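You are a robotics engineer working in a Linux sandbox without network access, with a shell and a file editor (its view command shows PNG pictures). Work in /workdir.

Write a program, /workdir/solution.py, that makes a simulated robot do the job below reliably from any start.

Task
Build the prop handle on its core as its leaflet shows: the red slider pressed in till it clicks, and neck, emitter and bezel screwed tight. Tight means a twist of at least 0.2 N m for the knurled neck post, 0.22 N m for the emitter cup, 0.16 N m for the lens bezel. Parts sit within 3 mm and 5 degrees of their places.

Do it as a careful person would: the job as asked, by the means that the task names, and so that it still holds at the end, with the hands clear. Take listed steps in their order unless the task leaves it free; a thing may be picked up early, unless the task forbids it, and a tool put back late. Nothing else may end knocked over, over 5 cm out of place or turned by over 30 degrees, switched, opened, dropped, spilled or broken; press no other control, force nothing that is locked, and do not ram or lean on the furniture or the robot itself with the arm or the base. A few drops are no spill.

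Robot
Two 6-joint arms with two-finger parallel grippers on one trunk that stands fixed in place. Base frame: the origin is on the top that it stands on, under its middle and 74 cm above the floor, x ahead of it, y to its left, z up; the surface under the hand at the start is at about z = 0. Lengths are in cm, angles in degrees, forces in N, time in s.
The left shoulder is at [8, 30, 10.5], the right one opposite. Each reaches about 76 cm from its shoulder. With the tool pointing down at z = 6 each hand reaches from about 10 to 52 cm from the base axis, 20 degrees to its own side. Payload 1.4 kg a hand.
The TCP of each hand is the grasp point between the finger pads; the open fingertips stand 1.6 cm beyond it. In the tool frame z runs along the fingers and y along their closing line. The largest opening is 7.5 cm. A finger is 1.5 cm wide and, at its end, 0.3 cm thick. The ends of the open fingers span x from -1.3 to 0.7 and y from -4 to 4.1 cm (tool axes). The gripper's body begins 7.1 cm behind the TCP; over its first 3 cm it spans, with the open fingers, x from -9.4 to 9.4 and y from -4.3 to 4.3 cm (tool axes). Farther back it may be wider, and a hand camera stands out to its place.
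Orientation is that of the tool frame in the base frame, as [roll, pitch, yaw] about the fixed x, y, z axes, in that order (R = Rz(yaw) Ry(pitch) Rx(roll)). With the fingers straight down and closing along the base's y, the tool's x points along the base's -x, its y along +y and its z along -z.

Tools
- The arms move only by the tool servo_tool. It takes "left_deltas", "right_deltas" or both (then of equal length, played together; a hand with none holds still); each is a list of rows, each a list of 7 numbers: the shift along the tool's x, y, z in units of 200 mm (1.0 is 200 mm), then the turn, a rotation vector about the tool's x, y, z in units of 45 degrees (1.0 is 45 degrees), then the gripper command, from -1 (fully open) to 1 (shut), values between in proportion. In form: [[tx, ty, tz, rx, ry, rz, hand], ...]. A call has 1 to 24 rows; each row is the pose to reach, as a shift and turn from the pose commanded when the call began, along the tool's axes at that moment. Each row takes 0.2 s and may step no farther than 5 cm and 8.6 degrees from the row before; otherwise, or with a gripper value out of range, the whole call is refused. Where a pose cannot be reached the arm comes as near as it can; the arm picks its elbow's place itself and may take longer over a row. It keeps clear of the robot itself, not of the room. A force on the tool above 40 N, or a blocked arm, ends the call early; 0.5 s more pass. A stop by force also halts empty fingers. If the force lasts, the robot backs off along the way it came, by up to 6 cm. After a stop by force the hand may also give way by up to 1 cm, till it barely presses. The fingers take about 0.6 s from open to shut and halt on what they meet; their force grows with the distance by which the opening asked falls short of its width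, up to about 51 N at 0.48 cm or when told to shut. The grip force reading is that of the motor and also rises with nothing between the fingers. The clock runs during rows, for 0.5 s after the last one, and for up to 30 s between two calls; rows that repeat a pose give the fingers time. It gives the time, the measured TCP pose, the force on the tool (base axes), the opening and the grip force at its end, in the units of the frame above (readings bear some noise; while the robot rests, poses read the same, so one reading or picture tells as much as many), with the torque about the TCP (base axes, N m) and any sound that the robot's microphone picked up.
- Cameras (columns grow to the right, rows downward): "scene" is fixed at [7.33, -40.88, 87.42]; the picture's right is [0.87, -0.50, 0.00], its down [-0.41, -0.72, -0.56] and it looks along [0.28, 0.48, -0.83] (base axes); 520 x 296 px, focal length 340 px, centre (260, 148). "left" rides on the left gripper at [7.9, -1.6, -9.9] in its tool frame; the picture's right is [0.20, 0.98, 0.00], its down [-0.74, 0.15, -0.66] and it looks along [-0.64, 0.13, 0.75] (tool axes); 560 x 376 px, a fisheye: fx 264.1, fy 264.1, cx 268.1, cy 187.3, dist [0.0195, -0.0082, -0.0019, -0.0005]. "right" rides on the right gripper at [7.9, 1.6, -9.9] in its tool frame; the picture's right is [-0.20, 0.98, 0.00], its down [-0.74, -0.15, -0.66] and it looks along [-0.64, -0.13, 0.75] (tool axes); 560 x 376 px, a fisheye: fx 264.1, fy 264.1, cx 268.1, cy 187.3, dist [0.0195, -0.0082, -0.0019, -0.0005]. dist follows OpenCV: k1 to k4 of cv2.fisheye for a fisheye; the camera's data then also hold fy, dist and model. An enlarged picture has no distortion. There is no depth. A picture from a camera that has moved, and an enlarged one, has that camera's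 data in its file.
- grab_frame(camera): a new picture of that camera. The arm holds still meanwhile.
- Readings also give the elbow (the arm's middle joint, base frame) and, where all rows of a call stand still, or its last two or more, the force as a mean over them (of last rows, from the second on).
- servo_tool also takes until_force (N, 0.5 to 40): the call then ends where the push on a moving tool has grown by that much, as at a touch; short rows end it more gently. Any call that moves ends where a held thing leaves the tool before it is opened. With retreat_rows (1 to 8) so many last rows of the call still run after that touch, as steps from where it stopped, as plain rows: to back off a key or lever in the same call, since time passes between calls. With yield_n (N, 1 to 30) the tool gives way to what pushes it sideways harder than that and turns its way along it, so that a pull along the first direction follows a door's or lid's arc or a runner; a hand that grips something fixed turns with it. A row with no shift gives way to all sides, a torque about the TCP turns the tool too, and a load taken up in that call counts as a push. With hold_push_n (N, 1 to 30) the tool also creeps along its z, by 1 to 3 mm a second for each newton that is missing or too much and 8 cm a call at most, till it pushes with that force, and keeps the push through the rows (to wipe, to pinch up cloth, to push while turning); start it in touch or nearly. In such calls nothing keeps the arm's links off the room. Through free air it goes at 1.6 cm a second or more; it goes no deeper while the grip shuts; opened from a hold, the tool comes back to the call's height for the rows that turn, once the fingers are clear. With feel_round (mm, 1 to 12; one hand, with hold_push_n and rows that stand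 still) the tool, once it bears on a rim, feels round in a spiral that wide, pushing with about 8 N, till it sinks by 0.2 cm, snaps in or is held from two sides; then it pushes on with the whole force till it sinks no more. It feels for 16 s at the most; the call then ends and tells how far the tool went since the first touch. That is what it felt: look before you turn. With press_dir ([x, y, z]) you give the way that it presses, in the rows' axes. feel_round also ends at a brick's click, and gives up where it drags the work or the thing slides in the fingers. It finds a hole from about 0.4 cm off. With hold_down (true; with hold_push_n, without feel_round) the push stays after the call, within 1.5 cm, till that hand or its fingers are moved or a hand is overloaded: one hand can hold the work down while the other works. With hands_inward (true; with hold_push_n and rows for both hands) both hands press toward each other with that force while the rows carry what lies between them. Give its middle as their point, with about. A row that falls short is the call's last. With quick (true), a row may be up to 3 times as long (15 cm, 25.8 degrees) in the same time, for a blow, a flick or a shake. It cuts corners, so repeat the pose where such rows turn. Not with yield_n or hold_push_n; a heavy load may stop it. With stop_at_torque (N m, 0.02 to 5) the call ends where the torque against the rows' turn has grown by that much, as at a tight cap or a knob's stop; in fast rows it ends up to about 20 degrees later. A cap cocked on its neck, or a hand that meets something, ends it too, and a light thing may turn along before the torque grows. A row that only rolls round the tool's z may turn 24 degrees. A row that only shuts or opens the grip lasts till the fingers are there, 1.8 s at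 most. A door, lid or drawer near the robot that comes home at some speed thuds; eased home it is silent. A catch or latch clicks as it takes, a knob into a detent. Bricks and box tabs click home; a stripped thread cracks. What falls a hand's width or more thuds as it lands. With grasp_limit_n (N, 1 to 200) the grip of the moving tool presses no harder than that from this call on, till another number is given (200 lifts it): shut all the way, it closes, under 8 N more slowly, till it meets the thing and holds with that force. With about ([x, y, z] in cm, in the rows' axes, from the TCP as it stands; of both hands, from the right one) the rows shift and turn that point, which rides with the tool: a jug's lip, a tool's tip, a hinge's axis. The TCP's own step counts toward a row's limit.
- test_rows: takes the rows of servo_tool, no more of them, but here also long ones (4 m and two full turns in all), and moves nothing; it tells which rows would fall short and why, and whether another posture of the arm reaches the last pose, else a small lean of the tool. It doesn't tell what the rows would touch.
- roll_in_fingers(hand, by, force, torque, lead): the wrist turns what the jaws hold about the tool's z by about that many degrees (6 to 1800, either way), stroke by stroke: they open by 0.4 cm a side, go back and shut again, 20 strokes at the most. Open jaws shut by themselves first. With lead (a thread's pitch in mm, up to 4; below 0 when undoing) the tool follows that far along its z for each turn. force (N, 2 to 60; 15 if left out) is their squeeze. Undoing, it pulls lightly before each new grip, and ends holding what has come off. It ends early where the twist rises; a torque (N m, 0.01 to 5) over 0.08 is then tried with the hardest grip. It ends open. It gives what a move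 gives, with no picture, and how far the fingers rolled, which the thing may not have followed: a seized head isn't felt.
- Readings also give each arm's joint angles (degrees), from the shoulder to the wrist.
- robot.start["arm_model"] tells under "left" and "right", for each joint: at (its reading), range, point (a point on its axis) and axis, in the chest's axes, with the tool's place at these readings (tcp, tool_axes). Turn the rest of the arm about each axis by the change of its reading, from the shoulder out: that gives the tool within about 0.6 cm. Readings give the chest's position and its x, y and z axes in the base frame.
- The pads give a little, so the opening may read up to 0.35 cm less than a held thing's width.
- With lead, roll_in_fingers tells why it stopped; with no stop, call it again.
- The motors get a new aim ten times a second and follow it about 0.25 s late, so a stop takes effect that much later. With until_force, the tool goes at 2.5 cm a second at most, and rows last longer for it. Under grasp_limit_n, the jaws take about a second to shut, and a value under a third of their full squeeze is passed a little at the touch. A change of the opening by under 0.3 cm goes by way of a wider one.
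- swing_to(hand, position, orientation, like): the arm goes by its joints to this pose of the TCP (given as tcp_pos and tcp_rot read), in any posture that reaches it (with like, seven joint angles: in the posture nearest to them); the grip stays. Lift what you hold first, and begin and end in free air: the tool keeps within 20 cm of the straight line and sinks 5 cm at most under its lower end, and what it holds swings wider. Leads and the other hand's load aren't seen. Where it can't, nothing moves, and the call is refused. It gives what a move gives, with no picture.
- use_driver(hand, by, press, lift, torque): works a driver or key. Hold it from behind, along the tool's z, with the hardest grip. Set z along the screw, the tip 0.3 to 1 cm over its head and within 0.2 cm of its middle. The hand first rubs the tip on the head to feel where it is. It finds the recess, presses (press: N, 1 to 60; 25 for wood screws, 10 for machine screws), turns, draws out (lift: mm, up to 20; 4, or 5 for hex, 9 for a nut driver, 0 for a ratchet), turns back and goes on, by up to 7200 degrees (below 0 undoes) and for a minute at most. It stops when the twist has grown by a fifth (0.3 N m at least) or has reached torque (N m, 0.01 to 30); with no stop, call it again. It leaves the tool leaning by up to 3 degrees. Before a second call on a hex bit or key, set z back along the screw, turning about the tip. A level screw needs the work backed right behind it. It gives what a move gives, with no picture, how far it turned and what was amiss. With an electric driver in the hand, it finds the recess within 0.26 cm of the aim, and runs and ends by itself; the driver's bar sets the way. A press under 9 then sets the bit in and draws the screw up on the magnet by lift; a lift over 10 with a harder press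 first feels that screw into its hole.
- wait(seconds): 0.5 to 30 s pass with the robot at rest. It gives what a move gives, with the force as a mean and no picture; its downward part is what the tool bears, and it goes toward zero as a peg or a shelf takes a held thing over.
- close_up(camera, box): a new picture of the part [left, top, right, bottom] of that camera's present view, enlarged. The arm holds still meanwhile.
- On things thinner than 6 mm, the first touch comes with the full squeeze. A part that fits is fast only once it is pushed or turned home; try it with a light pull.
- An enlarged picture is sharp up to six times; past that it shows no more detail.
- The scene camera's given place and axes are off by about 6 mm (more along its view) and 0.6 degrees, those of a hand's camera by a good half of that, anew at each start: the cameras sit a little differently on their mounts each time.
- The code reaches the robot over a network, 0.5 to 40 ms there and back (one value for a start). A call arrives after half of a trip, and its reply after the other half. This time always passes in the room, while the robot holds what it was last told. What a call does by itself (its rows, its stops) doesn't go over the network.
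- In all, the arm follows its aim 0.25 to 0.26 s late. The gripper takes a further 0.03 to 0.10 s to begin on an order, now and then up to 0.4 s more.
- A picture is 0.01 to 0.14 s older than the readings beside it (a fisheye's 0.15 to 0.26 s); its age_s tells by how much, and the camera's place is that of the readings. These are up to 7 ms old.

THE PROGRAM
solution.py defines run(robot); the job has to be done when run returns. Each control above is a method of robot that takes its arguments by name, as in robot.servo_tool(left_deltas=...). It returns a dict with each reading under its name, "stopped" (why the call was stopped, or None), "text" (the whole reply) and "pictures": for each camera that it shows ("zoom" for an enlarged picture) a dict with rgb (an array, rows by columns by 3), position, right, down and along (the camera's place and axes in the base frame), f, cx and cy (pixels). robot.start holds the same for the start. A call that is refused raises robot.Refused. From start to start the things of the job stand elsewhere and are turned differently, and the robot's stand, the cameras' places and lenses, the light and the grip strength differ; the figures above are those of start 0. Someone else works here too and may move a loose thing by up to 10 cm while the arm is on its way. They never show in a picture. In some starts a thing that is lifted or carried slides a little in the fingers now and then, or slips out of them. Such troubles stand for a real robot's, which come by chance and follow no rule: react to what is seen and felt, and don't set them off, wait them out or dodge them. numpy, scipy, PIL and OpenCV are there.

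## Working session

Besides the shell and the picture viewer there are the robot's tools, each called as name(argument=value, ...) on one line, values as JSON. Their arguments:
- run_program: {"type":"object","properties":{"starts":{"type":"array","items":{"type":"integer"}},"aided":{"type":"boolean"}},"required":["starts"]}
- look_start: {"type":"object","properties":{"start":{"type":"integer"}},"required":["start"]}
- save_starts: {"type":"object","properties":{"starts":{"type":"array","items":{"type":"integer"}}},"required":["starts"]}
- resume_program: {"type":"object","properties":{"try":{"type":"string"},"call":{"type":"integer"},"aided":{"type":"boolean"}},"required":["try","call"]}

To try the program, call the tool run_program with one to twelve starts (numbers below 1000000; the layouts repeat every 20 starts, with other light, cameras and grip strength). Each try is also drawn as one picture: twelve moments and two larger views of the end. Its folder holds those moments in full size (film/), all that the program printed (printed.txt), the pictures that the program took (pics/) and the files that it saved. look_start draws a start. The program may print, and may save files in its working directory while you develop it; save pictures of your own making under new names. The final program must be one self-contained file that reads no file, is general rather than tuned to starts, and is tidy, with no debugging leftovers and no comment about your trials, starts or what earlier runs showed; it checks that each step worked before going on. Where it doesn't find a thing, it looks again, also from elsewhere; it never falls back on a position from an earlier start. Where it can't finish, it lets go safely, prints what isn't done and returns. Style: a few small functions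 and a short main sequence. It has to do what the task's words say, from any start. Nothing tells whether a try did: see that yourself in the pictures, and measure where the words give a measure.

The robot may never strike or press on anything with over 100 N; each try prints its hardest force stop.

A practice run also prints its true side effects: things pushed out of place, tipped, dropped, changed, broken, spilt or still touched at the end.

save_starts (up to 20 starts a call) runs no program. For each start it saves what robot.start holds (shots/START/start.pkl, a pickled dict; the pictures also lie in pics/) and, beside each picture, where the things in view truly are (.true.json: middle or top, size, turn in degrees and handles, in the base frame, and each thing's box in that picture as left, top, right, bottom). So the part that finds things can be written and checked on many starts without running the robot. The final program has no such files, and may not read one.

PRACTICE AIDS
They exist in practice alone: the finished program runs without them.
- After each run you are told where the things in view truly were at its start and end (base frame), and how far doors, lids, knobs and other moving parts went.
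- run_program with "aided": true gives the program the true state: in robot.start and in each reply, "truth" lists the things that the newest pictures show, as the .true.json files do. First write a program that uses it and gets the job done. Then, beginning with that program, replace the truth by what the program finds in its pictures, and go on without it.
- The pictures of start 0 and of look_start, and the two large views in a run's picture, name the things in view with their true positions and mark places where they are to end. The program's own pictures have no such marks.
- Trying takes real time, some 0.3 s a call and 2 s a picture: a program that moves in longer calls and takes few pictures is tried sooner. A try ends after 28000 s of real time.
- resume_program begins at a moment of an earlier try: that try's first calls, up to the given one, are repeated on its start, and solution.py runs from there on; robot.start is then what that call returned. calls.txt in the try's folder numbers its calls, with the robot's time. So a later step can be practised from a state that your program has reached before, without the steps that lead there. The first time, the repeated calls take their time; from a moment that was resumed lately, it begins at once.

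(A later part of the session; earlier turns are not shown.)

View /workdir/v/a.png

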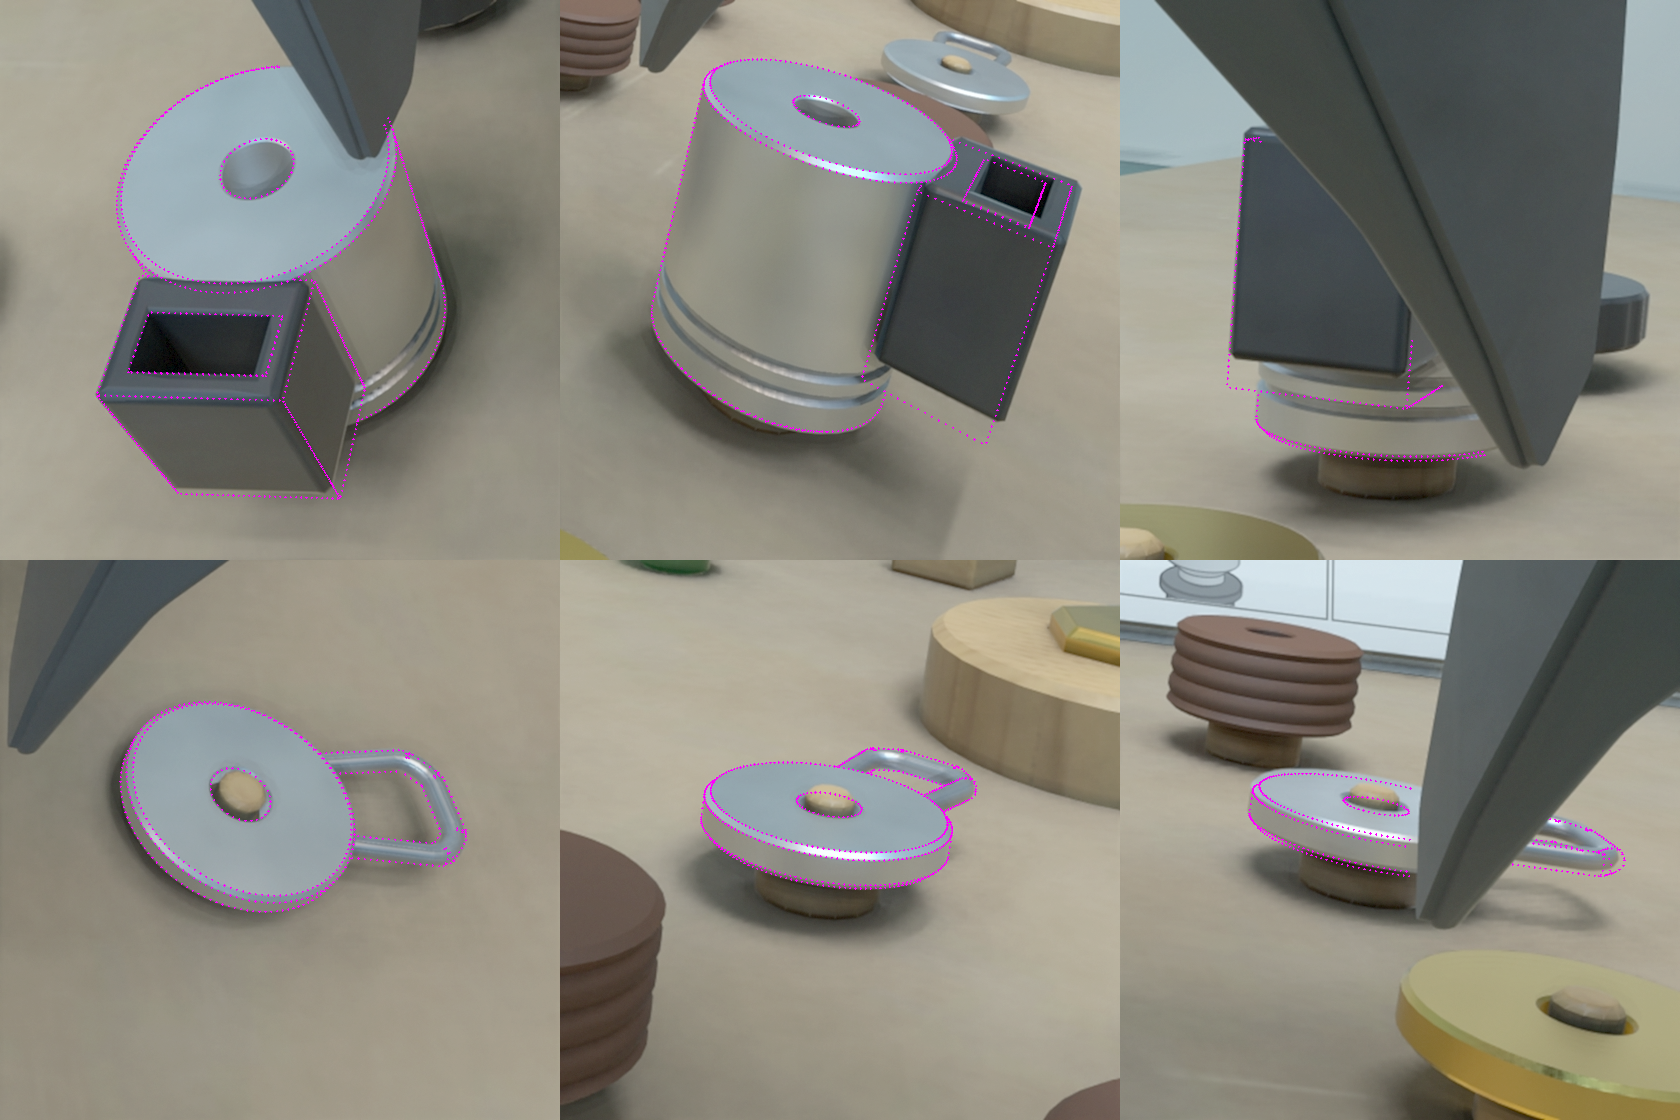

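```bash
cd /workdir && ls && wc -l src/* tools/* exp/* && cat src/a_geom.py src/b_vision.py
```

```text
__pycache__
exp
pics
runs
shots
solution.py
src
start0
tools
v
  191 src/a_geom.py
  180 src/b_vision.py
  210 src/c_arm.py
   62 src/d_kit.py
   62 tools/aik.py
   87 tools/base0.py
    3 tools/build.sh
   42 tools/dbg.py
   12 tools/fits.py
   41 tools/kin.py
  685 tools/lib.py
   13 tools/mont.py
   12 tools/off.py
   15 tools/plot.py
   12 tools/showlog.py
  157 tools/vis0.py
   20 exp/cal.py
   33 exp/common.py
   20 exp/e1.py
   24 exp/e2.py
 1881 total
"""Builds the prop handle on its core, as its leaflet shows.

The hands' cameras are fitted to the kit, which also calibrates the arms. Every part is then measured in
the fingers against its seat, from two sides, before it goes on. Units: cm, degrees, N (twists: radians).
"""
import copy
from functools import lru_cache

import cv2
import numpy as np
from scipy.spatial import ConvexHull
from scipy.spatial.transform import Rotation

UP = np.array([0., 0., 1.])


class Trouble(Exception):
    """A step has not worked."""


# ---------------------------------------------------------------- poses

def unit(v):
    return v / (np.linalg.norm(v, axis=-1, keepdims=True) + 1e-12)


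def rotv(v):
    return Rotation.from_rotvec(v).as_matrix()


def rot(axis, degrees):
    """Rotation about the x (0), y (1) or z (2) axis."""
    c, s, i, j = np.cos(np.radians(degrees)), np.sin(np.radians(degrees)), (axis + 1) % 3, (axis + 2) % 3
    R = np.eye(3)
    R[i, i], R[i, j], R[j, i], R[j, j] = c, -s, s, c
    return R


def pose(p=(0, 0, 0), R=np.eye(3)):
    T = np.eye(4)
    T[:3, :3], T[:3, 3] = R, p
    return T


def inv(T):
    return pose(-T[:3, 3] @ T[:3, :3], T[:3, :3].T)


def apply(T, points):
    return np.asarray(points, float) @ T[:3, :3].T + T[:3, 3]


def raised(T, dz):
    return pose(dz * UP) @ T


def twist(x, origin):
    """The motion that turns by x[3:] about origin and shifts by x[:3]."""
    R = rotv(x[3:])
    return pose(origin + x[:3] - R @ origin, R)


def twist_between(A, B, origin=None):
    """The twist about origin (A's own, if none is given) that carries pose A to pose B."""
    D, origin = B @ inv(A), A[:3, 3] if origin is None else origin
    return np.r_[apply(D, origin) - origin, Rotation.from_matrix(D[:3, :3]).as_rotvec()]


def angle(u, v):
    return np.degrees(np.arccos(np.clip(unit(u) @ unit(v), -1, 1)))


def wrapped(degrees):
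    return (degrees + 180) % 360 - 180


def spread(shift, turn):
    """Covariance of a twist, from standard deviations in cm and degrees."""
    return np.diag(np.r_[np.ones(3) * shift, np.ones(3) * np.radians(turn)] ** 2 + 1e-10)


# ---------------------------------------------------------------- shapes

class Lathe:
    """A solid of revolution about z. Its profile of (radius, height) runs from the foot outward and up."""
    CELL = .02

    def __init__(self, *profile):
        self.profile = np.array(profile, float)
        steps = np.diff(self.profile, axis=0)
        self.lengths, self.normals = np.linalg.norm(steps, axis=1), unit(steps)[:, ::-1] * [1, -1]
        self.radius, self.top = self.profile.max(0)
        self.foot = self.profile[:, 1].min()
        cells = np.round((self.profile - [0, self.foot - .1]) / self.CELL).astype(np.int32)
        self.mask = cv2.erode(cv2.fillPoly(np.zeros(cells.max(0)[::-1] + 6, np.uint8), [cells], 1), np.ones((3, 3)))

    def edges(self, eye, step, fine):
        """Points (step apart) and tangents of the rims and flanks, without details smaller than fine."""
        points, tangents = [np.zeros((0, 3))], [np.zeros((0, 3))]
        for i, (r, z) in enumerate(self.profile[1:-1]):
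            a = np.linspace(0, 2 * np.pi, max(8, int(2 * np.pi * r / step)), endpoint=False)
            out = np.c_[np.cos(a), np.sin(a)]
            facing = np.c_[out @ eye[:2] - r, np.full(len(a), eye[2] - z)] @ self.normals[i:i + 2].T > 0
            crease = self.lengths[i + 1] > fine and self.normals[i] @ self.normals[i + 1] < .8
            out = out[facing.any(1) if crease else facing[:, 0] != facing[:, 1]]
            points.append(np.c_[r * out, np.full(len(out), z)])
            tangents.append(np.c_[-out[:, 1], out[:, 0], np.zeros(len(out))])
        for i in np.flatnonzero((self.normals[:, 0] > .1) & (self.lengths > fine)):
            (r, z), (nr, nz), n = self.profile[i], self.normals[i], max(1, int(self.lengths[i] / step))
            cosine = (nr * r + nz * (z - eye[2])) / (nr * np.hypot(*eye[:2]) + 1e-9)
            rz = np.linspace(*self.profile[i:i + 2], 2 * n + 1)[1::2]
            for sign in (-1, 1) if abs(cosine) < 1 else ():
                a = np.arctan2(eye[1], eye[0]) + sign * np.arccos(cosine)
                points.append(np.c_[rz[:, 0] * np.cos(a), rz[:, 0] * np.sin(a), rz[:, 1]])
                tangents.append(np.tile([-nz * np.cos(a), -nz * np.sin(a), nr], (n, 1)))
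        return np.concatenate(points), np.concatenate(tangents)

    def hides(self, points, eye):
        d = unit(eye - points)
        a, b = (d[:, :2] ** 2).sum(1) + 1e-9, (points[:, :2] * d[:, :2]).sum(1)
        root = np.sqrt(np.maximum(b * b - a * ((points[:, :2] ** 2).sum(1) - self.radius ** 2), 0))
        ends = np.sort(([self.foot, self.top] - points[:, 2:]) / (d[:, 2:] + 1e-9), axis=1)
        near = np.maximum(np.maximum((-b - root) / a, ends[:, 0]), .05)
        far = np.minimum(np.minimum((-b + root) / a, ends[:, 1]), np.linalg.norm(eye - points, axis=1))
        hidden = far > near
        q = points[hidden, None] + d[hidden, None] * np.linspace(near[hidden], far[hidden], 24).T[..., None]
        cells = np.stack([q[..., 2] - self.foot + .1, np.hypot(q[..., 0], q[..., 1])], -1) / self.CELL
        cells = np.clip(np.round(cells).astype(int), 0, np.array(self.mask.shape) - 1)
        hidden[hidden] = self.mask[cells[..., 0], cells[..., 1]].any(1)
        return hidden

    def distance(self, points):
        """Distance from the enclosing cylinder."""
        side = np.hypot(points[..., 0], points[..., 1]) - self.radius
        end = np.maximum(self.foot - points[..., 2], points[..., 2] - self.top)
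        return np.hypot(side.clip(0), end.clip(0)) + np.maximum(side, end).clip(None, 0)


class Hull:
    """The convex solid round some corners. A hollow one only shows its edges and hides nothing."""

    def __init__(self, corners, hollow=False):
        self.corners, self.hollow = np.array(corners, float), hollow
        hull = ConvexHull(self.corners)
        self.planes, self.top = hull.equations, self.corners[:, 2].max()
        self.creases = [(f, g, np.delete(hull.simplices[f], k)) for f, others in enumerate(hull.neighbors)
                        for k, g in enumerate(others) if f < g and self.planes[f, :3] @ self.planes[g, :3] < .9999]

    def edges(self, eye, step, fine):
        points, tangents = [np.zeros((0, 3))], [np.zeros((0, 3))]
        facing = self.planes[:, :3] @ eye + self.planes[:, 3] > 0
        for f, g, ends in self.creases:
            if facing[f] != facing[g] or facing[f] and self.planes[f, :3] @ self.planes[g, :3] < .6:
                a, b = self.corners[ends]
                n = max(1, int(np.linalg.norm(b - a) / step))
                points.append(np.linspace(a, b, 2 * n + 1)[1::2])
                tangents.append(np.tile(unit(b - a), (n, 1)))
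        return np.concatenate(points), np.concatenate(tangents)

    def hides(self, points, eye):
        depth = -(points @ self.planes[:, :3].T + self.planes[:, 3]) - .01
        rate = (eye - points) @ self.planes[:, :3].T + 1e-12
        near = np.where(rate < 0, depth / rate, 0).max(1).clip(0)
        return (np.where(rate > 0, depth / rate, 1).min(1).clip(None, 1) > near) & (not self.hollow)

    def distance(self, points):
        return (points @ self.planes[:, :3].T + self.planes[:, 3]).max(-1)


def block(xs, ys, zs, hollow=False):
    return Hull([(x, y, z) for x in xs for y in ys for z in zs], hollow)


class Body:
    """Some shapes at a pose."""

    def __init__(self, name, shapes, T):
        self.name, self.shapes, self.T, self.height = name, shapes, T, shapes[0].top

    @property
    def p(self):
        return self.T[:3, 3]

    def at(self, T):
        return Body(self.name, self.shapes, T)

    def distance(self, points):
        local = apply(inv(self.T), points)
        return np.min([shape.distance(local) for shape in self.shapes], 0)


# ---------------------------------------------------------------- fitting shapes to pictures

class View:
    """A picture, its camera's pose T and its colour gradients."""

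    def __init__(self, picture, T=None):
        axes = np.array([picture[k] for k in ('right', 'down', 'along')]).T
        self.T = pose(picture['position'], Rotation.from_matrix(axes).as_matrix()) if T is None else T
        self.rgb, self.f, self.dist = picture['rgb'], picture['f'], picture.get('dist')
        self.centre, self.size = np.array([picture['cx'], picture['cy']]) - .5, np.array(self.rgb.shape[1::-1])
        self.tones = np.sqrt(self.rgb.astype(np.float32) / 255 + .02)
        self.gradients = self.slopes(self.tones, .8 if self.dist is not None else 1.2)

    @staticmethod
    def slopes(tones, blur):
        smooth = cv2.GaussianBlur(tones, (0, 0), blur)
        return cv2.Sobel(smooth, cv2.CV_32F, 1, 0) / 8, cv2.Sobel(smooth, cv2.CV_32F, 0, 1) / 8

    def edge_field(self, shrink):
        """Edge strength times cosine and sine of twice the edge's direction, in a smaller picture."""
        gx, gy = self.slopes(cv2.resize(self.tones, None, fx=1 / shrink, fy=1 / shrink, interpolation=cv2.INTER_AREA), .8)
        xx, yy, xy = (gx * gx).sum(2), (gy * gy).sum(2), (gx * gy).sum(2)
        return np.dstack([xx - yy, 2 * xy]) / (xx + yy + .012 ** 2)[..., None]

    @property
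    def eye(self):
        return self.T[:3, 3]

    def bend(self, t):
        return 1 + sum(k * t ** (2 * i + 2) for i, k in enumerate(self.dist))

    def project(self, points):
        v = (np.asarray(points, float) - self.eye) @ self.T[:3, :3]
        if self.dist is None:
            return v[..., :2] / np.maximum(v[..., 2:], 1e-3) * self.f + self.centre
        t = np.arctan2(np.linalg.norm(v[..., :2], axis=-1, keepdims=True), v[..., 2:]).clip(0, 1.6)
        return unit(v[..., :2]) * t * self.bend(t) * self.f + self.centre

    def ray(self, pixels):
        d = (np.asarray(pixels, float) - self.centre) / self.f
        if self.dist is None:
            return unit(np.concatenate([d, np.ones_like(d[..., :1])], -1)) @ self.T[:3, :3].T
        t = r = np.linalg.norm(d, axis=-1, keepdims=True)
        for _ in range(6):
            t = r / self.bend(t)
        return np.concatenate([unit(d) * np.sin(t), np.cos(t)], -1) @ self.T[:3, :3].T

    def shows(self, points, margin=4):
        u = self.project(points)
        inside = ((u > margin) & (u < self.size - margin)).all(-1)
        return inside if self.dist is None else inside & (np.linalg.norm(u - self.centre, axis=-1) < 1.05 * self.f)


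def sample(image, pixels):
    grid = pixels.reshape(-1, pixels.shape[-2], 2).astype(np.float32)
    return cv2.remap(image, grid[..., 0], grid[..., 1], cv2.INTER_LINEAR).reshape(*pixels.shape[:-1], -1)


def unhidden(view, points, bodies):
    keep = view.shows(points)
    for body in bodies:
        local = inv(body.T)
        for shape in body.shapes:
            keep[keep] = ~shape.hides(apply(local, points[keep]), apply(local, view.eye))
    return keep


def outline(view, bodies, blockers=(), spacing=3):
    """The bodies' visible edges: points, pixels, normals in the picture, and the index of the body."""
    rows = [np.zeros((0, 7))]
    for i, body in enumerate(bodies):
        eye = apply(inv(body.T), view.eye)
        pixel = np.linalg.norm(eye - [0, 0, np.clip(eye[2], 0, body.height)]) / view.f
        for shape in body.shapes:
            points, tangents = shape.edges(eye, spacing * pixel, 5 * pixel)
            rows.append(np.c_[apply(body.T, points), tangents @ body.T[:3, :3].T, np.full(len(points), i)])
    rows = np.concatenate(rows)
    rows = rows[unhidden(view, rows[:, :3], [*bodies, *blockers])]
    pixels = view.project(rows[:, :3])
    along = unit(view.project(rows[:, :3] + .01 * rows[:, 3:6]) - pixels)
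    return rows[:, :3], pixels, along[:, ::-1] * [-1, 1], rows[:, 6].astype(int)


def nearest_edges(view, pixels, normals, reach):
    """How far along each normal the picture has an edge, and how clear it is (0 to 1)."""
    steps = np.arange(-reach - .5, reach + .51, .5)
    gx, gy = (sample(g, pixels[:, None] + normals[:, None] * steps[:, None]) for g in view.gradients)
    nx, ny = normals[:, None, :1], normals[:, None, 1:]
    across, along = np.linalg.norm(gx * nx + gy * ny, axis=-1), np.linalg.norm(gx * ny - gy * nx, axis=-1)
    middle = across[:, 1:-1]
    peak = (middle >= across[:, :-2]) & (middle > across[:, 2:]) & (middle > 1.5 * along[:, 1:-1])
    i, j = np.arange(len(pixels)), (peak * middle / (middle + .015) * np.exp(-(steps[1:-1] / reach) ** 2)).argmax(1)
    a, b, c = across[i, j], across[i, j + 1], across[i, j + 2]
    return steps[j + 1] + peak[i, j] * .25 * (a - c) / np.minimum(a - 2 * b + c, -1e-9), peak[i, j] * b * b / (b * b + .01 ** 2)


class Fit:
    """The twist x about origin, of prior covariance C, that lays some bodies on their edges in some views.

    It gives the motion, what the edges tell about x (information), and the share of edges found (scores, score).
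    """

    def __init__(self, views, bodies, origin, C, blockers=(), guesses=3):
        self.views, self.bodies, self.origin, self.C, self.blockers = views, bodies, origin, C, blockers
        self.stiffness = np.linalg.inv(C)
        starts, reach = self.search(guesses)
        trials = [self.refine(x, (reach, reach * .7, reach * .5), 6) for x in starts]
        best = max(trials, key=lambda trial: trial[2] - .002 * trial[0] @ self.stiffness @ trial[0])
        self.x, self.information, self.score, self.scores = self.refine(best[0], (max(3, reach / 2), 3, 2.5), 3)
        self.motion = twist(self.x, origin)

    def moved(self, x):
        return [body.at(twist(x, self.origin) @ body.T) for body in self.bodies]

    def shift_maps(self, view, root):
        """For each body in a view: its middle, the picture's shrink, and how well it matches at each shift."""
        points, pixels, normals, index = outline(view, self.bodies, self.blockers)
        if len(points) < 12:
            return []
        strays = [view.project(apply(twist(x, self.origin), points)) - pixels for x in root.T]
        stray = 3 * np.sqrt(np.square(strays).sum(0)).max(1).mean()
        shrink = int(np.clip(np.ceil(max(stray / 45, view.f / np.linalg.norm(points - view.eye, axis=1).mean() / 25)), 1, 5))
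        span = int(np.clip(stray / shrink, 4, 60))
        field = cv2.GaussianBlur(view.edge_field(shrink), (0, 0), 1.)
        field = np.pad(field.transpose(2, 0, 1), ((0, 0), (span, span + 1), (span, span + 1)))
        cells = np.round((pixels + .5) / shrink - .5).astype(int)
        weights = np.c_[normals[:, 0] ** 2 - normals[:, 1] ** 2, 2 * normals[:, 0] * normals[:, 1]].astype(np.float32)
        maps = []
        for i in np.flatnonzero(np.bincount(index) > 8):
            own = np.flatnonzero(index == i)[::shrink]
            total = sum(a * field[0, y:y + 2 * span + 1, x:x + 2 * span + 1] + b * field[1, y:y + 2 * span + 1, x:x + 2 * span + 1]
                        for (x, y), (a, b) in zip(cells[own], weights[own]))
            maps.append((view, points[own].mean(0), shrink, (total / (len(own) + 8)).clip(0) ** 2))
        return maps

    def search(self, guesses):
        """A random search over the prior that narrows step by step; gives some distinct good twists."""
        root, random = np.linalg.cholesky(self.C), np.random.default_rng(0)
        maps = [m for view in self.views for m in self.shift_maps(view, root)]
        if not maps:
            return [np.zeros(6)], 4
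        z = random.normal(size=(8000, 6)) * 1.3
        widest = max(len(m[3]) for m in maps) / 90
        for k, slack in enumerate((7, 5, 3, 2, 1, 1, 0)):
            slack, x, shifts = int(slack * widest + .5), z @ root.T, []
            turns, score = rotv(x[:, 3:]), -.004 * (z ** 2).sum(1) * np.sqrt(len(maps))
            for view, middle, shrink, match in maps:
                shifts.append((view.project(turns @ (middle - self.origin) + self.origin + x[:, :3]) - view.project(middle)) / shrink)
                match = cv2.GaussianBlur(cv2.dilate(match, np.ones((2 * slack + 1,) * 2)), (0, 0), .3 + slack / 2)
                score += sample(match, shifts[-1][None] + len(match) // 2)[0, :, 0]
            order = np.argsort(-score)[:200]
            x, shifts = x[order], np.concatenate(shifts, 1)[order]
            z = np.r_[z[order], np.repeat(z[order], 15, 0) + random.normal(size=(3000, 6)) * .4 * .72 ** k]
        chosen = []
        for i in range(len(x)):
            if len(chosen) < guesses and all(np.abs(shifts[i] - shifts[j]).max() > 3 for j in chosen):
                chosen.append(i)
        return x[chosen], 2 + 2 * max(m[2] for m in maps)

    def refine(self, x, reaches, spacing):
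        """Robust least squares on the distances to the nearest edges."""
        for reach in reaches:
            rows = [np.zeros((0, 9))]
            for view in self.views:
                points, pixels, normals, index = outline(view, self.moved(x), self.blockers, spacing)
                if len(points):
                    g = np.stack([((view.project(points + 1e-3 * e) - pixels) * normals).sum(1) for e in np.eye(3)], 1) / 1e-3
                    lever = np.cross(points - self.origin - x[:3], g)
                    rows.append(np.column_stack([g, lever, *nearest_edges(view, pixels, normals, max(reach, 2)), index]))
            rows = np.concatenate(rows)
            J, offset, clear, index, step = rows[:, :6], rows[:, 6], rows[:, 7], rows[:, 8].astype(int), np.zeros(6)
            for _ in range(5):
                weight = clear / (1 + ((offset - J @ step) / (max(reach, 2) / 3)) ** 2) ** 2 * spacing / 12
                information = J.T @ (J * weight[:, None])
                step = np.linalg.solve(information + self.stiffness, J.T @ (weight * offset) - self.stiffness @ x)
            x = x + step
        found, n = clear * (np.abs(offset - J @ step) < 1.2), len(self.bodies)
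        return x, information, found.sum() / (len(found) + 5), np.bincount(index, found, n) / (np.bincount(index, None, n) + 5)
```

```bash
cd /workdir && cat src/c_arm.py src/d_kit.py
```

```text
# ---------------------------------------------------------------- the arms

LIMITS = np.array([[-148, -88, 2, -88, 2, -118], [173, 118, 175, 88, 178, 118]], float)
SHOULDER, UPPER_ARM, FOREARM, WRIST, HAND = (6, 30, 10.5), 26.4, (24.5, 0, 6), 7.39, (4.4, 0, 16.64)
MASSES = np.array([1.5, 1., .45, .4, .7])
OPEN = 7.5


def leaning(heading, lean):
    """The hand's orientation with its fingers leaning away from straight down, toward heading."""
    return rot(2, heading) @ rot(1, 180 - lean)


def forward(q, side):
    """The TCP's pose, and a point and the axis of each joint."""
    turret = rot(2, -side * q[0])
    base = np.array(SHOULDER) * [1, side, 1]
    shoulder = base + turret @ [2, 0, 0]
    elbow = shoulder + turret @ rot(1, q[1]) @ [0, 0, UPPER_ARM]
    knuckle = elbow + turret @ rot(1, q[1] + q[2] - 90) @ FOREARM
    pitched = turret @ rot(1, q[1] + q[2] + q[3] - 90)
    wrist = knuckle + pitched @ [WRIST, 0, 0]
    R = pitched @ rot(2, side * (q[4] - 90)) @ rot(0, -side * q[5]) @ rot(1, 90)
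    axes = [-side * UP, turret[:, 1], turret[:, 1], turret[:, 1], side * pitched[:, 2], -side * R[:, 2]]
    return pose(wrist + R @ HAND, R), np.array([base, shoulder, elbow, knuckle, wrist, wrist]), np.array(axes)


def inverse(T, side):
    """The joint angles for a pose of the TCP; far beyond the limits where the arm is too short."""
    w = T[:3, 3] - T[:3, :3] @ HAND - np.array(SHOULDER) * [1, side, 1]
    azimuth = np.degrees(np.arctan2(w[1], w[0]))
    R = rot(2, -azimuth) @ T[:3, :3]
    pitch = wrapped(np.degrees(np.arctan2(-R[2, 2], R[0, 2])) - 90) + 90
    yaw = np.degrees(np.arcsin(np.clip(R[1, 2], -1, 1)))
    roll = (rot(1, pitch) @ rot(2, yaw)).T @ R[:, 1]
    x, _, z = rot(2, -azimuth) @ w - [2, 0, 0] - rot(1, pitch) @ [WRIST, 0, 0]
    forearm = np.linalg.norm(FOREARM)
    cosine = (x * x + z * z - UPPER_ARM ** 2 - forearm ** 2) / (2 * UPPER_ARM * forearm)
    if abs(cosine) > 1:
        return np.full(6, 999.)
    bend = np.arccos(cosine)
    q2 = np.degrees(np.arctan2(x, z) - np.arctan2(forearm * np.sin(bend), UPPER_ARM + forearm * np.cos(bend)))
    q3 = np.degrees(bend + np.arctan2(FOREARM[2], FOREARM[0]))
    return np.array([-side * azimuth, q2, q3, pitch - q2 - q3 + 90, 90 + side * yaw,
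                     -side * np.degrees(np.arctan2(roll[2], roll[1]))])


def gravity(q, side):
    """The torque of the arm's weight on each joint."""
    T, points, axes = forward(q, side)
    masses = [*(points[1:4] + points[2:5]) / 2, points[4] + 2 * T[:3, 2], apply(T, [-3.5, 0, -9])]
    levers = (np.array(masses)[None] - points[:, None]) * (np.triu(np.ones((6, 5)), -1) * MASSES)[..., None]
    return -.0981 * (np.cross(levers.sum(1), UP) * axes).sum(1)


class Calibration:
    """A Kalman filter on how an arm differs from its readings.

    Its state: each joint's offset, sag under load and play, the camera's seat, and the kit's place from the arm.
    """
    MEAN = np.r_[np.zeros(6), 0, .05, .1, .55, .65, .3, .1, .07, .07, .07, .04, .04, np.zeros(12)]
    SIGMA = np.r_[1.5, 2, 2, 2, 2, 2.5, .001, .03, .04, .15, .3, .1, np.full(6, .04),
                  .35, .35, .35, np.radians([.35, .35, .35]), 1, 1, .2, np.radians([.2, .5, .01])]
    REST = np.array([.06, .06, .06, .12, .12, .15])

    def __init__(self, side, lens):
        self.side, self.lens, self.x, self.C = side, lens, self.MEAN.copy(), np.diag(self.SIGMA ** 2)

    def error(self, q, play, x):
        return x[:6] + x[6:12] * gravity(q, self.side) - x[12:18] * play

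    def stand(self, x):
        return twist(x[24:], np.array(SHOULDER) * [1, self.side, 1])

    def tool(self, q, play, x=None):
        x = self.x if x is None else x
        return self.stand(x) @ forward(q + self.error(q, play, x), self.side)[0]

    def seat(self, x=None):
        """The camera's displacement on the hand."""
        return twist((self.x if x is None else x)[18:24], self.lens)

    def aim(self, T, play):
        """The joint angles to ask for, so that the TCP truly comes to T."""
        q = inverse(inv(self.stand(self.x)) @ T, self.side)
        return q - self.error(q - self.x[:6], play, self.x)

    def camera_errors(self, q, play):
        """How the camera's twist depends on the state, and the covariance of what the state leaves unexplained."""
        def camera(x):
            return self.tool(q, play, x) @ self.seat(x) @ pose(self.lens)
        here = camera(self.x)
        J = np.array([twist_between(here, camera(self.x + 1e-4 * e)) / 1e-4 for e in np.eye(len(self.x))]).T
        return J, J[:, :6] * self.REST ** 2 @ J[:, :6].T + spread(.04, .08)

    def learn(self, J, rest, fit):
        """Takes in a fit of bodies to a view: the camera is off by the opposite twist."""
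        noise = np.linalg.inv(fit.information + 1e-3 * fit.stiffness)
        gain = self.C @ J.T @ np.linalg.inv(J @ self.C @ J.T + rest + noise)
        self.x, self.C = self.x - gain @ (fit.x + noise @ fit.stiffness @ fit.x), self.C - gain @ J @ self.C


@lru_cache(None)
def finger(sign):
    """A finger's shapes, with the tip of its pad at y = 0: a thin wedge and the rib behind it."""
    wedge = [(.66, 0, 1.6), (-.65, 0, 1.6), (.66, .29, 1.6), (-.65, .29, 1.6),
             (.66, .23, -6), (-6.9, .23, -6), (.66, 1.6, -6), (-6.9, .6, -6)]
    rib = [(.66, .04, .6), (-1.3, .04, .6), (.66, .23, -6), (-6.5, .23, -6), (.66, 2.77, -6), (-6.5, 2.3, -6)]
    return [Hull(np.array(corners) * [1, sign, 1]) for corners in (wedge, rib)]


class Arm:
    """One arm. Poses are true ones, in the frame of the kit as the cameras see it."""

    def __init__(self, robot, name):
        self.robot, self.name, self.side = robot, name, 1 if name == 'left' else -1
        self.opening, self.play = OPEN, np.zeros(6)
        self.read(robot.start)
        self.commanded = self.reading
        self.fisheye = View(robot.start['pictures'][name])
        self.mount = inv(self.reading) @ self.fisheye.T
        self.model = Calibration(self.side, self.mount[:3, 3])

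    def read(self, reply):
        R = Rotation.from_euler('xyz', reply[self.name + '_tcp_rot'], degrees=True).as_matrix()
        self.reading = pose(reply[self.name + '_tcp_pos'], R)
        self.q, self.gap = inverse(self.reading, self.side), reply[self.name + '_finger_gap']
        self.force, self.moment = np.array(reply[self.name + '_contact_force']), np.array(reply[self.name + '_moment'])

    @property
    def T(self):
        return self.model.tool(self.q, self.play)

    @property
    def target(self):
        return self.model.tool(inverse(self.commanded, self.side), self.play)

    def room(self, T):
        """How many degrees the joint that is nearest to a limit has left at this pose."""
        q = self.model.aim(T, 0)
        return min((q - LIMITS[0]).min(), (LIMITS[1] - q).min(), q[2] - 25)

    def servo(self, commands, **options):
        """Plays poses as the motors read them; gives the last reply."""
        for first in range(0, len(commands), 24):
            batch = commands[first:first + 24]
            steps = [twist_between(np.eye(4), inv(self.commanded) @ T) for T in batch]
            rows = [[*map(float, x[:3] / 20), *map(float, np.degrees(x[3:]) / 45), 1 - 2 * self.opening / OPEN] for x in steps]
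            reply = self.robot.servo_tool(**{self.name + '_deltas': rows}, **options)
            before = self.q
            self.read(reply)
            passed = [] if reply['stopped'] else [inverse(T, self.side) for T in batch]
            for change in np.diff([before, *passed] if passed else [before, self.q], axis=0):
                self.play = np.clip(self.play + change / .7, -1, 1)
            self.commanded = self.reading if reply['stopped'] else batch[-1]
            if reply['stopped']:
                break
        return reply

    def follow(self, poses, step=4., turn=7., rest=0, **options):
        """Moves through poses along straight lines, in rows of at most step cm and turn degrees."""
        commands, here = [self.commanded], self.target
        for T in poses:
            x = twist_between(here, T)
            n = int(np.ceil(max(np.linalg.norm(x[:3]) / step, np.degrees(np.linalg.norm(x[3:])) / turn, 1e-3)))
            for k in range(1, n + 1):
                commands.append(forward(self.model.aim(twist(x * k / n, here[:3, 3]) @ here, self.play), self.side)[0])
            here = T
        return self.servo(commands[1:] + commands[-1:] * rest, **options)

    def grip(self, opening, **options):
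        self.opening = float(np.clip(opening, 0, OPEN))
        return self.servo([self.commanded], **options)

    def fingers(self, T=None, gap=None):
        T, gap = self.T if T is None else T, self.gap if gap is None else gap
        return [Body('finger', finger(sign), T @ pose((0, sign * gap / 2, 0))) for sign in (-1, 1)]

    def look(self, point=None, radius=0.):
        """A view from the hand's camera: the whole of it, or enlarged to radius cm round a point."""
        seated = self.T @ self.model.seat()
        if point is None:
            return View(self.robot.grab_frame(camera=self.name)['pictures'][self.name], seated @ self.mount)
        self.fisheye.T = seated @ self.mount
        half = np.clip(self.fisheye.f * np.arctan2(radius, np.linalg.norm(point - self.fisheye.eye)), 36, 180)
        middle = np.clip(self.fisheye.project(point), half, self.fisheye.size - half)
        box = [int(v) for v in (*(middle - half), *(middle + half))]
        return View(self.robot.close_up(camera=self.name, box=box)['pictures']['zoom'], seated @ self.mount)

    def register(self, view, bodies, blockers=(), enough=.4):
        """Fits a view to bodies whose places are known, and learns from it. Gives the fit if it is good."""
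        J, rest = self.model.camera_errors(self.q, self.play)
        fit = Fit([view], bodies, view.eye, J @ self.model.C @ J.T + rest, blockers)
        if fit.score < enough:
            return None
        self.model.learn(J, rest, fit)
        view.T = inv(fit.motion) @ view.T
        return fit

    def find_fingers(self):
        """Learns the camera's seat from where it sees the open fingers."""
        view = self.look(apply(self.T, [0, 0, 0]), 5.5)
        view.T = inv(self.T) @ view.T
        J, rest = np.eye(len(self.model.x))[18:24], spread(.02, .3)
        fit = Fit([view], self.fingers(np.eye(4)), view.eye, J @ self.model.C @ J.T)
        if fit.score > .3:
            self.model.learn(J, rest, fit)
        return fit.score > .3


# ---------------------------------------------------------------- the kit

def ring(radius, height, chamfer=.08, hole=.46):
    return Lathe((hole, 0), (radius - chamfer, 0), (radius, chamfer), (radius, height - chamfer),
                 (radius - chamfer, height), (hole, height), (hole, 0))


def fin(radius):
    return Lathe((.46, 0), (.85, 0), (.85, .2), (radius - .06, .2), (radius, .26), (radius, .74), (radius - .06, .8),
                 (.85, .8), (.85, 1), (.46, 1), (.46, 0))


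def post(top):
    """The profile of a post with a threaded end."""
    return (.395, top - 1.42), (.365, top - 1.4), (.365, top - .2), (.3, top), (0, top)


def wire(corners, height, radius):
    """Straight pieces of round wire that lie level, from corner to corner."""
    pieces = []
    for a, b in zip(np.array(corners), np.array(corners[1:])):
        side = np.r_[unit(b - a)[::-1] * [-1, 1], 0]
        section = [radius * (side * np.cos(t) + UP * np.sin(t)) for t in np.linspace(0, 2 * np.pi, 12, endpoint=False)]
        pieces.append(Hull([np.r_[end, height] + s for end in (a, b) for s in section]))
    return pieces


SHAPES = {
    'belt ring': [ring(1.75, .5), *wire([(-.75, -1.4), (-.75, -3), (-.45, -3.38), (.45, -3.38), (.75, -3), (.75, -1.4)], .25, .17)],
    'collar': [ring(1.98, 1, .09)],
    'leather ring': [ring(1.735, 1.6, .12)],
    'brass spacer': [ring(1.8, .5)],
    'housing': [ring(1.75, 4.2), block((-3.15, -1.3), (-1.1, 1.1), (1.1, 4.2))],
    'slider': [block((-.35, .35), (-.7, .7), (0, 3.6))],
    'copper ring': [ring(1.75, .7, .15)],
    'neck': [Lathe((0, 0), (1.28, 0), (1.34, .06), (1.34, 1.74), (1.28, 1.8), (.395, 1.8), *post(5.8))],
    'small fin': [fin(1.5)],
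    'medium fin': [fin(1.9)],
    'large fin': [fin(2.3)],
    'cup': [Lathe((0, 0), (1.24, 0), (1.3, .06), (1.3, .6), (2.1, 1.2), (2.1, 2.42), (2.02, 2.5), (1.66, 2.5), (1.66, 3.2),
                  (1.42, 3.2), (1.42, 1.8), (0, 1.8))],
    'lamp': [Lathe((0, 0), (1.25, 0), (1.345, .1), (1.345, 2.2), (1.25, 2.3), (.95, 2.3), (.95, 1.4), (0, 1.4))],
    'lens': [Lathe((0, 0), (.8, 0), (.88, .1), (.88, .6), (1.335, .6), (1.335, 1.35), (1.02, 1.35), (1.02, 1.6), (.75, 1.85),
                   (.4, 2), (0, 2.05))],
    'bezel': [Lathe((1.75, 0), (2.07, 0), (2.14, .08), (2.14, 2.62), (2.07, 2.7), (1.1, 2.7), (1.1, 2.3), (1.75, 2.3), (1.75, 0))],
    'holder': [Lathe((0, 1.2), (4, 1.2), (4, 3.1), (3.9, 3.2), (0, 3.2))],
    'rod': [Lathe((0, 4), (.395, 4), *post(19.05))],
}
PEGS = [('belt ring', 0, 11), ('collar', 7.8, 26), ('leather ring', -7.8, 18.5), ('leather ring', 7.8, 11),
        ('leather ring', 0, 18.5), ('leather ring', 7.8, 18.5), ('brass spacer', 0, 33.5), ('brass spacer', -7.8, 26),
        ('brass spacer', -7.8, 11), ('housing', 0, 26), ('copper ring', -7.8, -26.6), ('small fin', -7.8, -11),
        ('medium fin', 7.8, -26.6), ('large fin', 0, -11), ('neck', 0, -18.8), ('cup', 7.8, -18.8)]


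def body(name, p):
    return Body(name, SHAPES[name], pose(p))


def kit_at(x, y):
    return [body(name, (x + dx, y + dy, 2)) for name, dx, dy in PEGS] + [body(n, (x - .8, y + .07, 0)) for n in ('holder', 'rod')]
```

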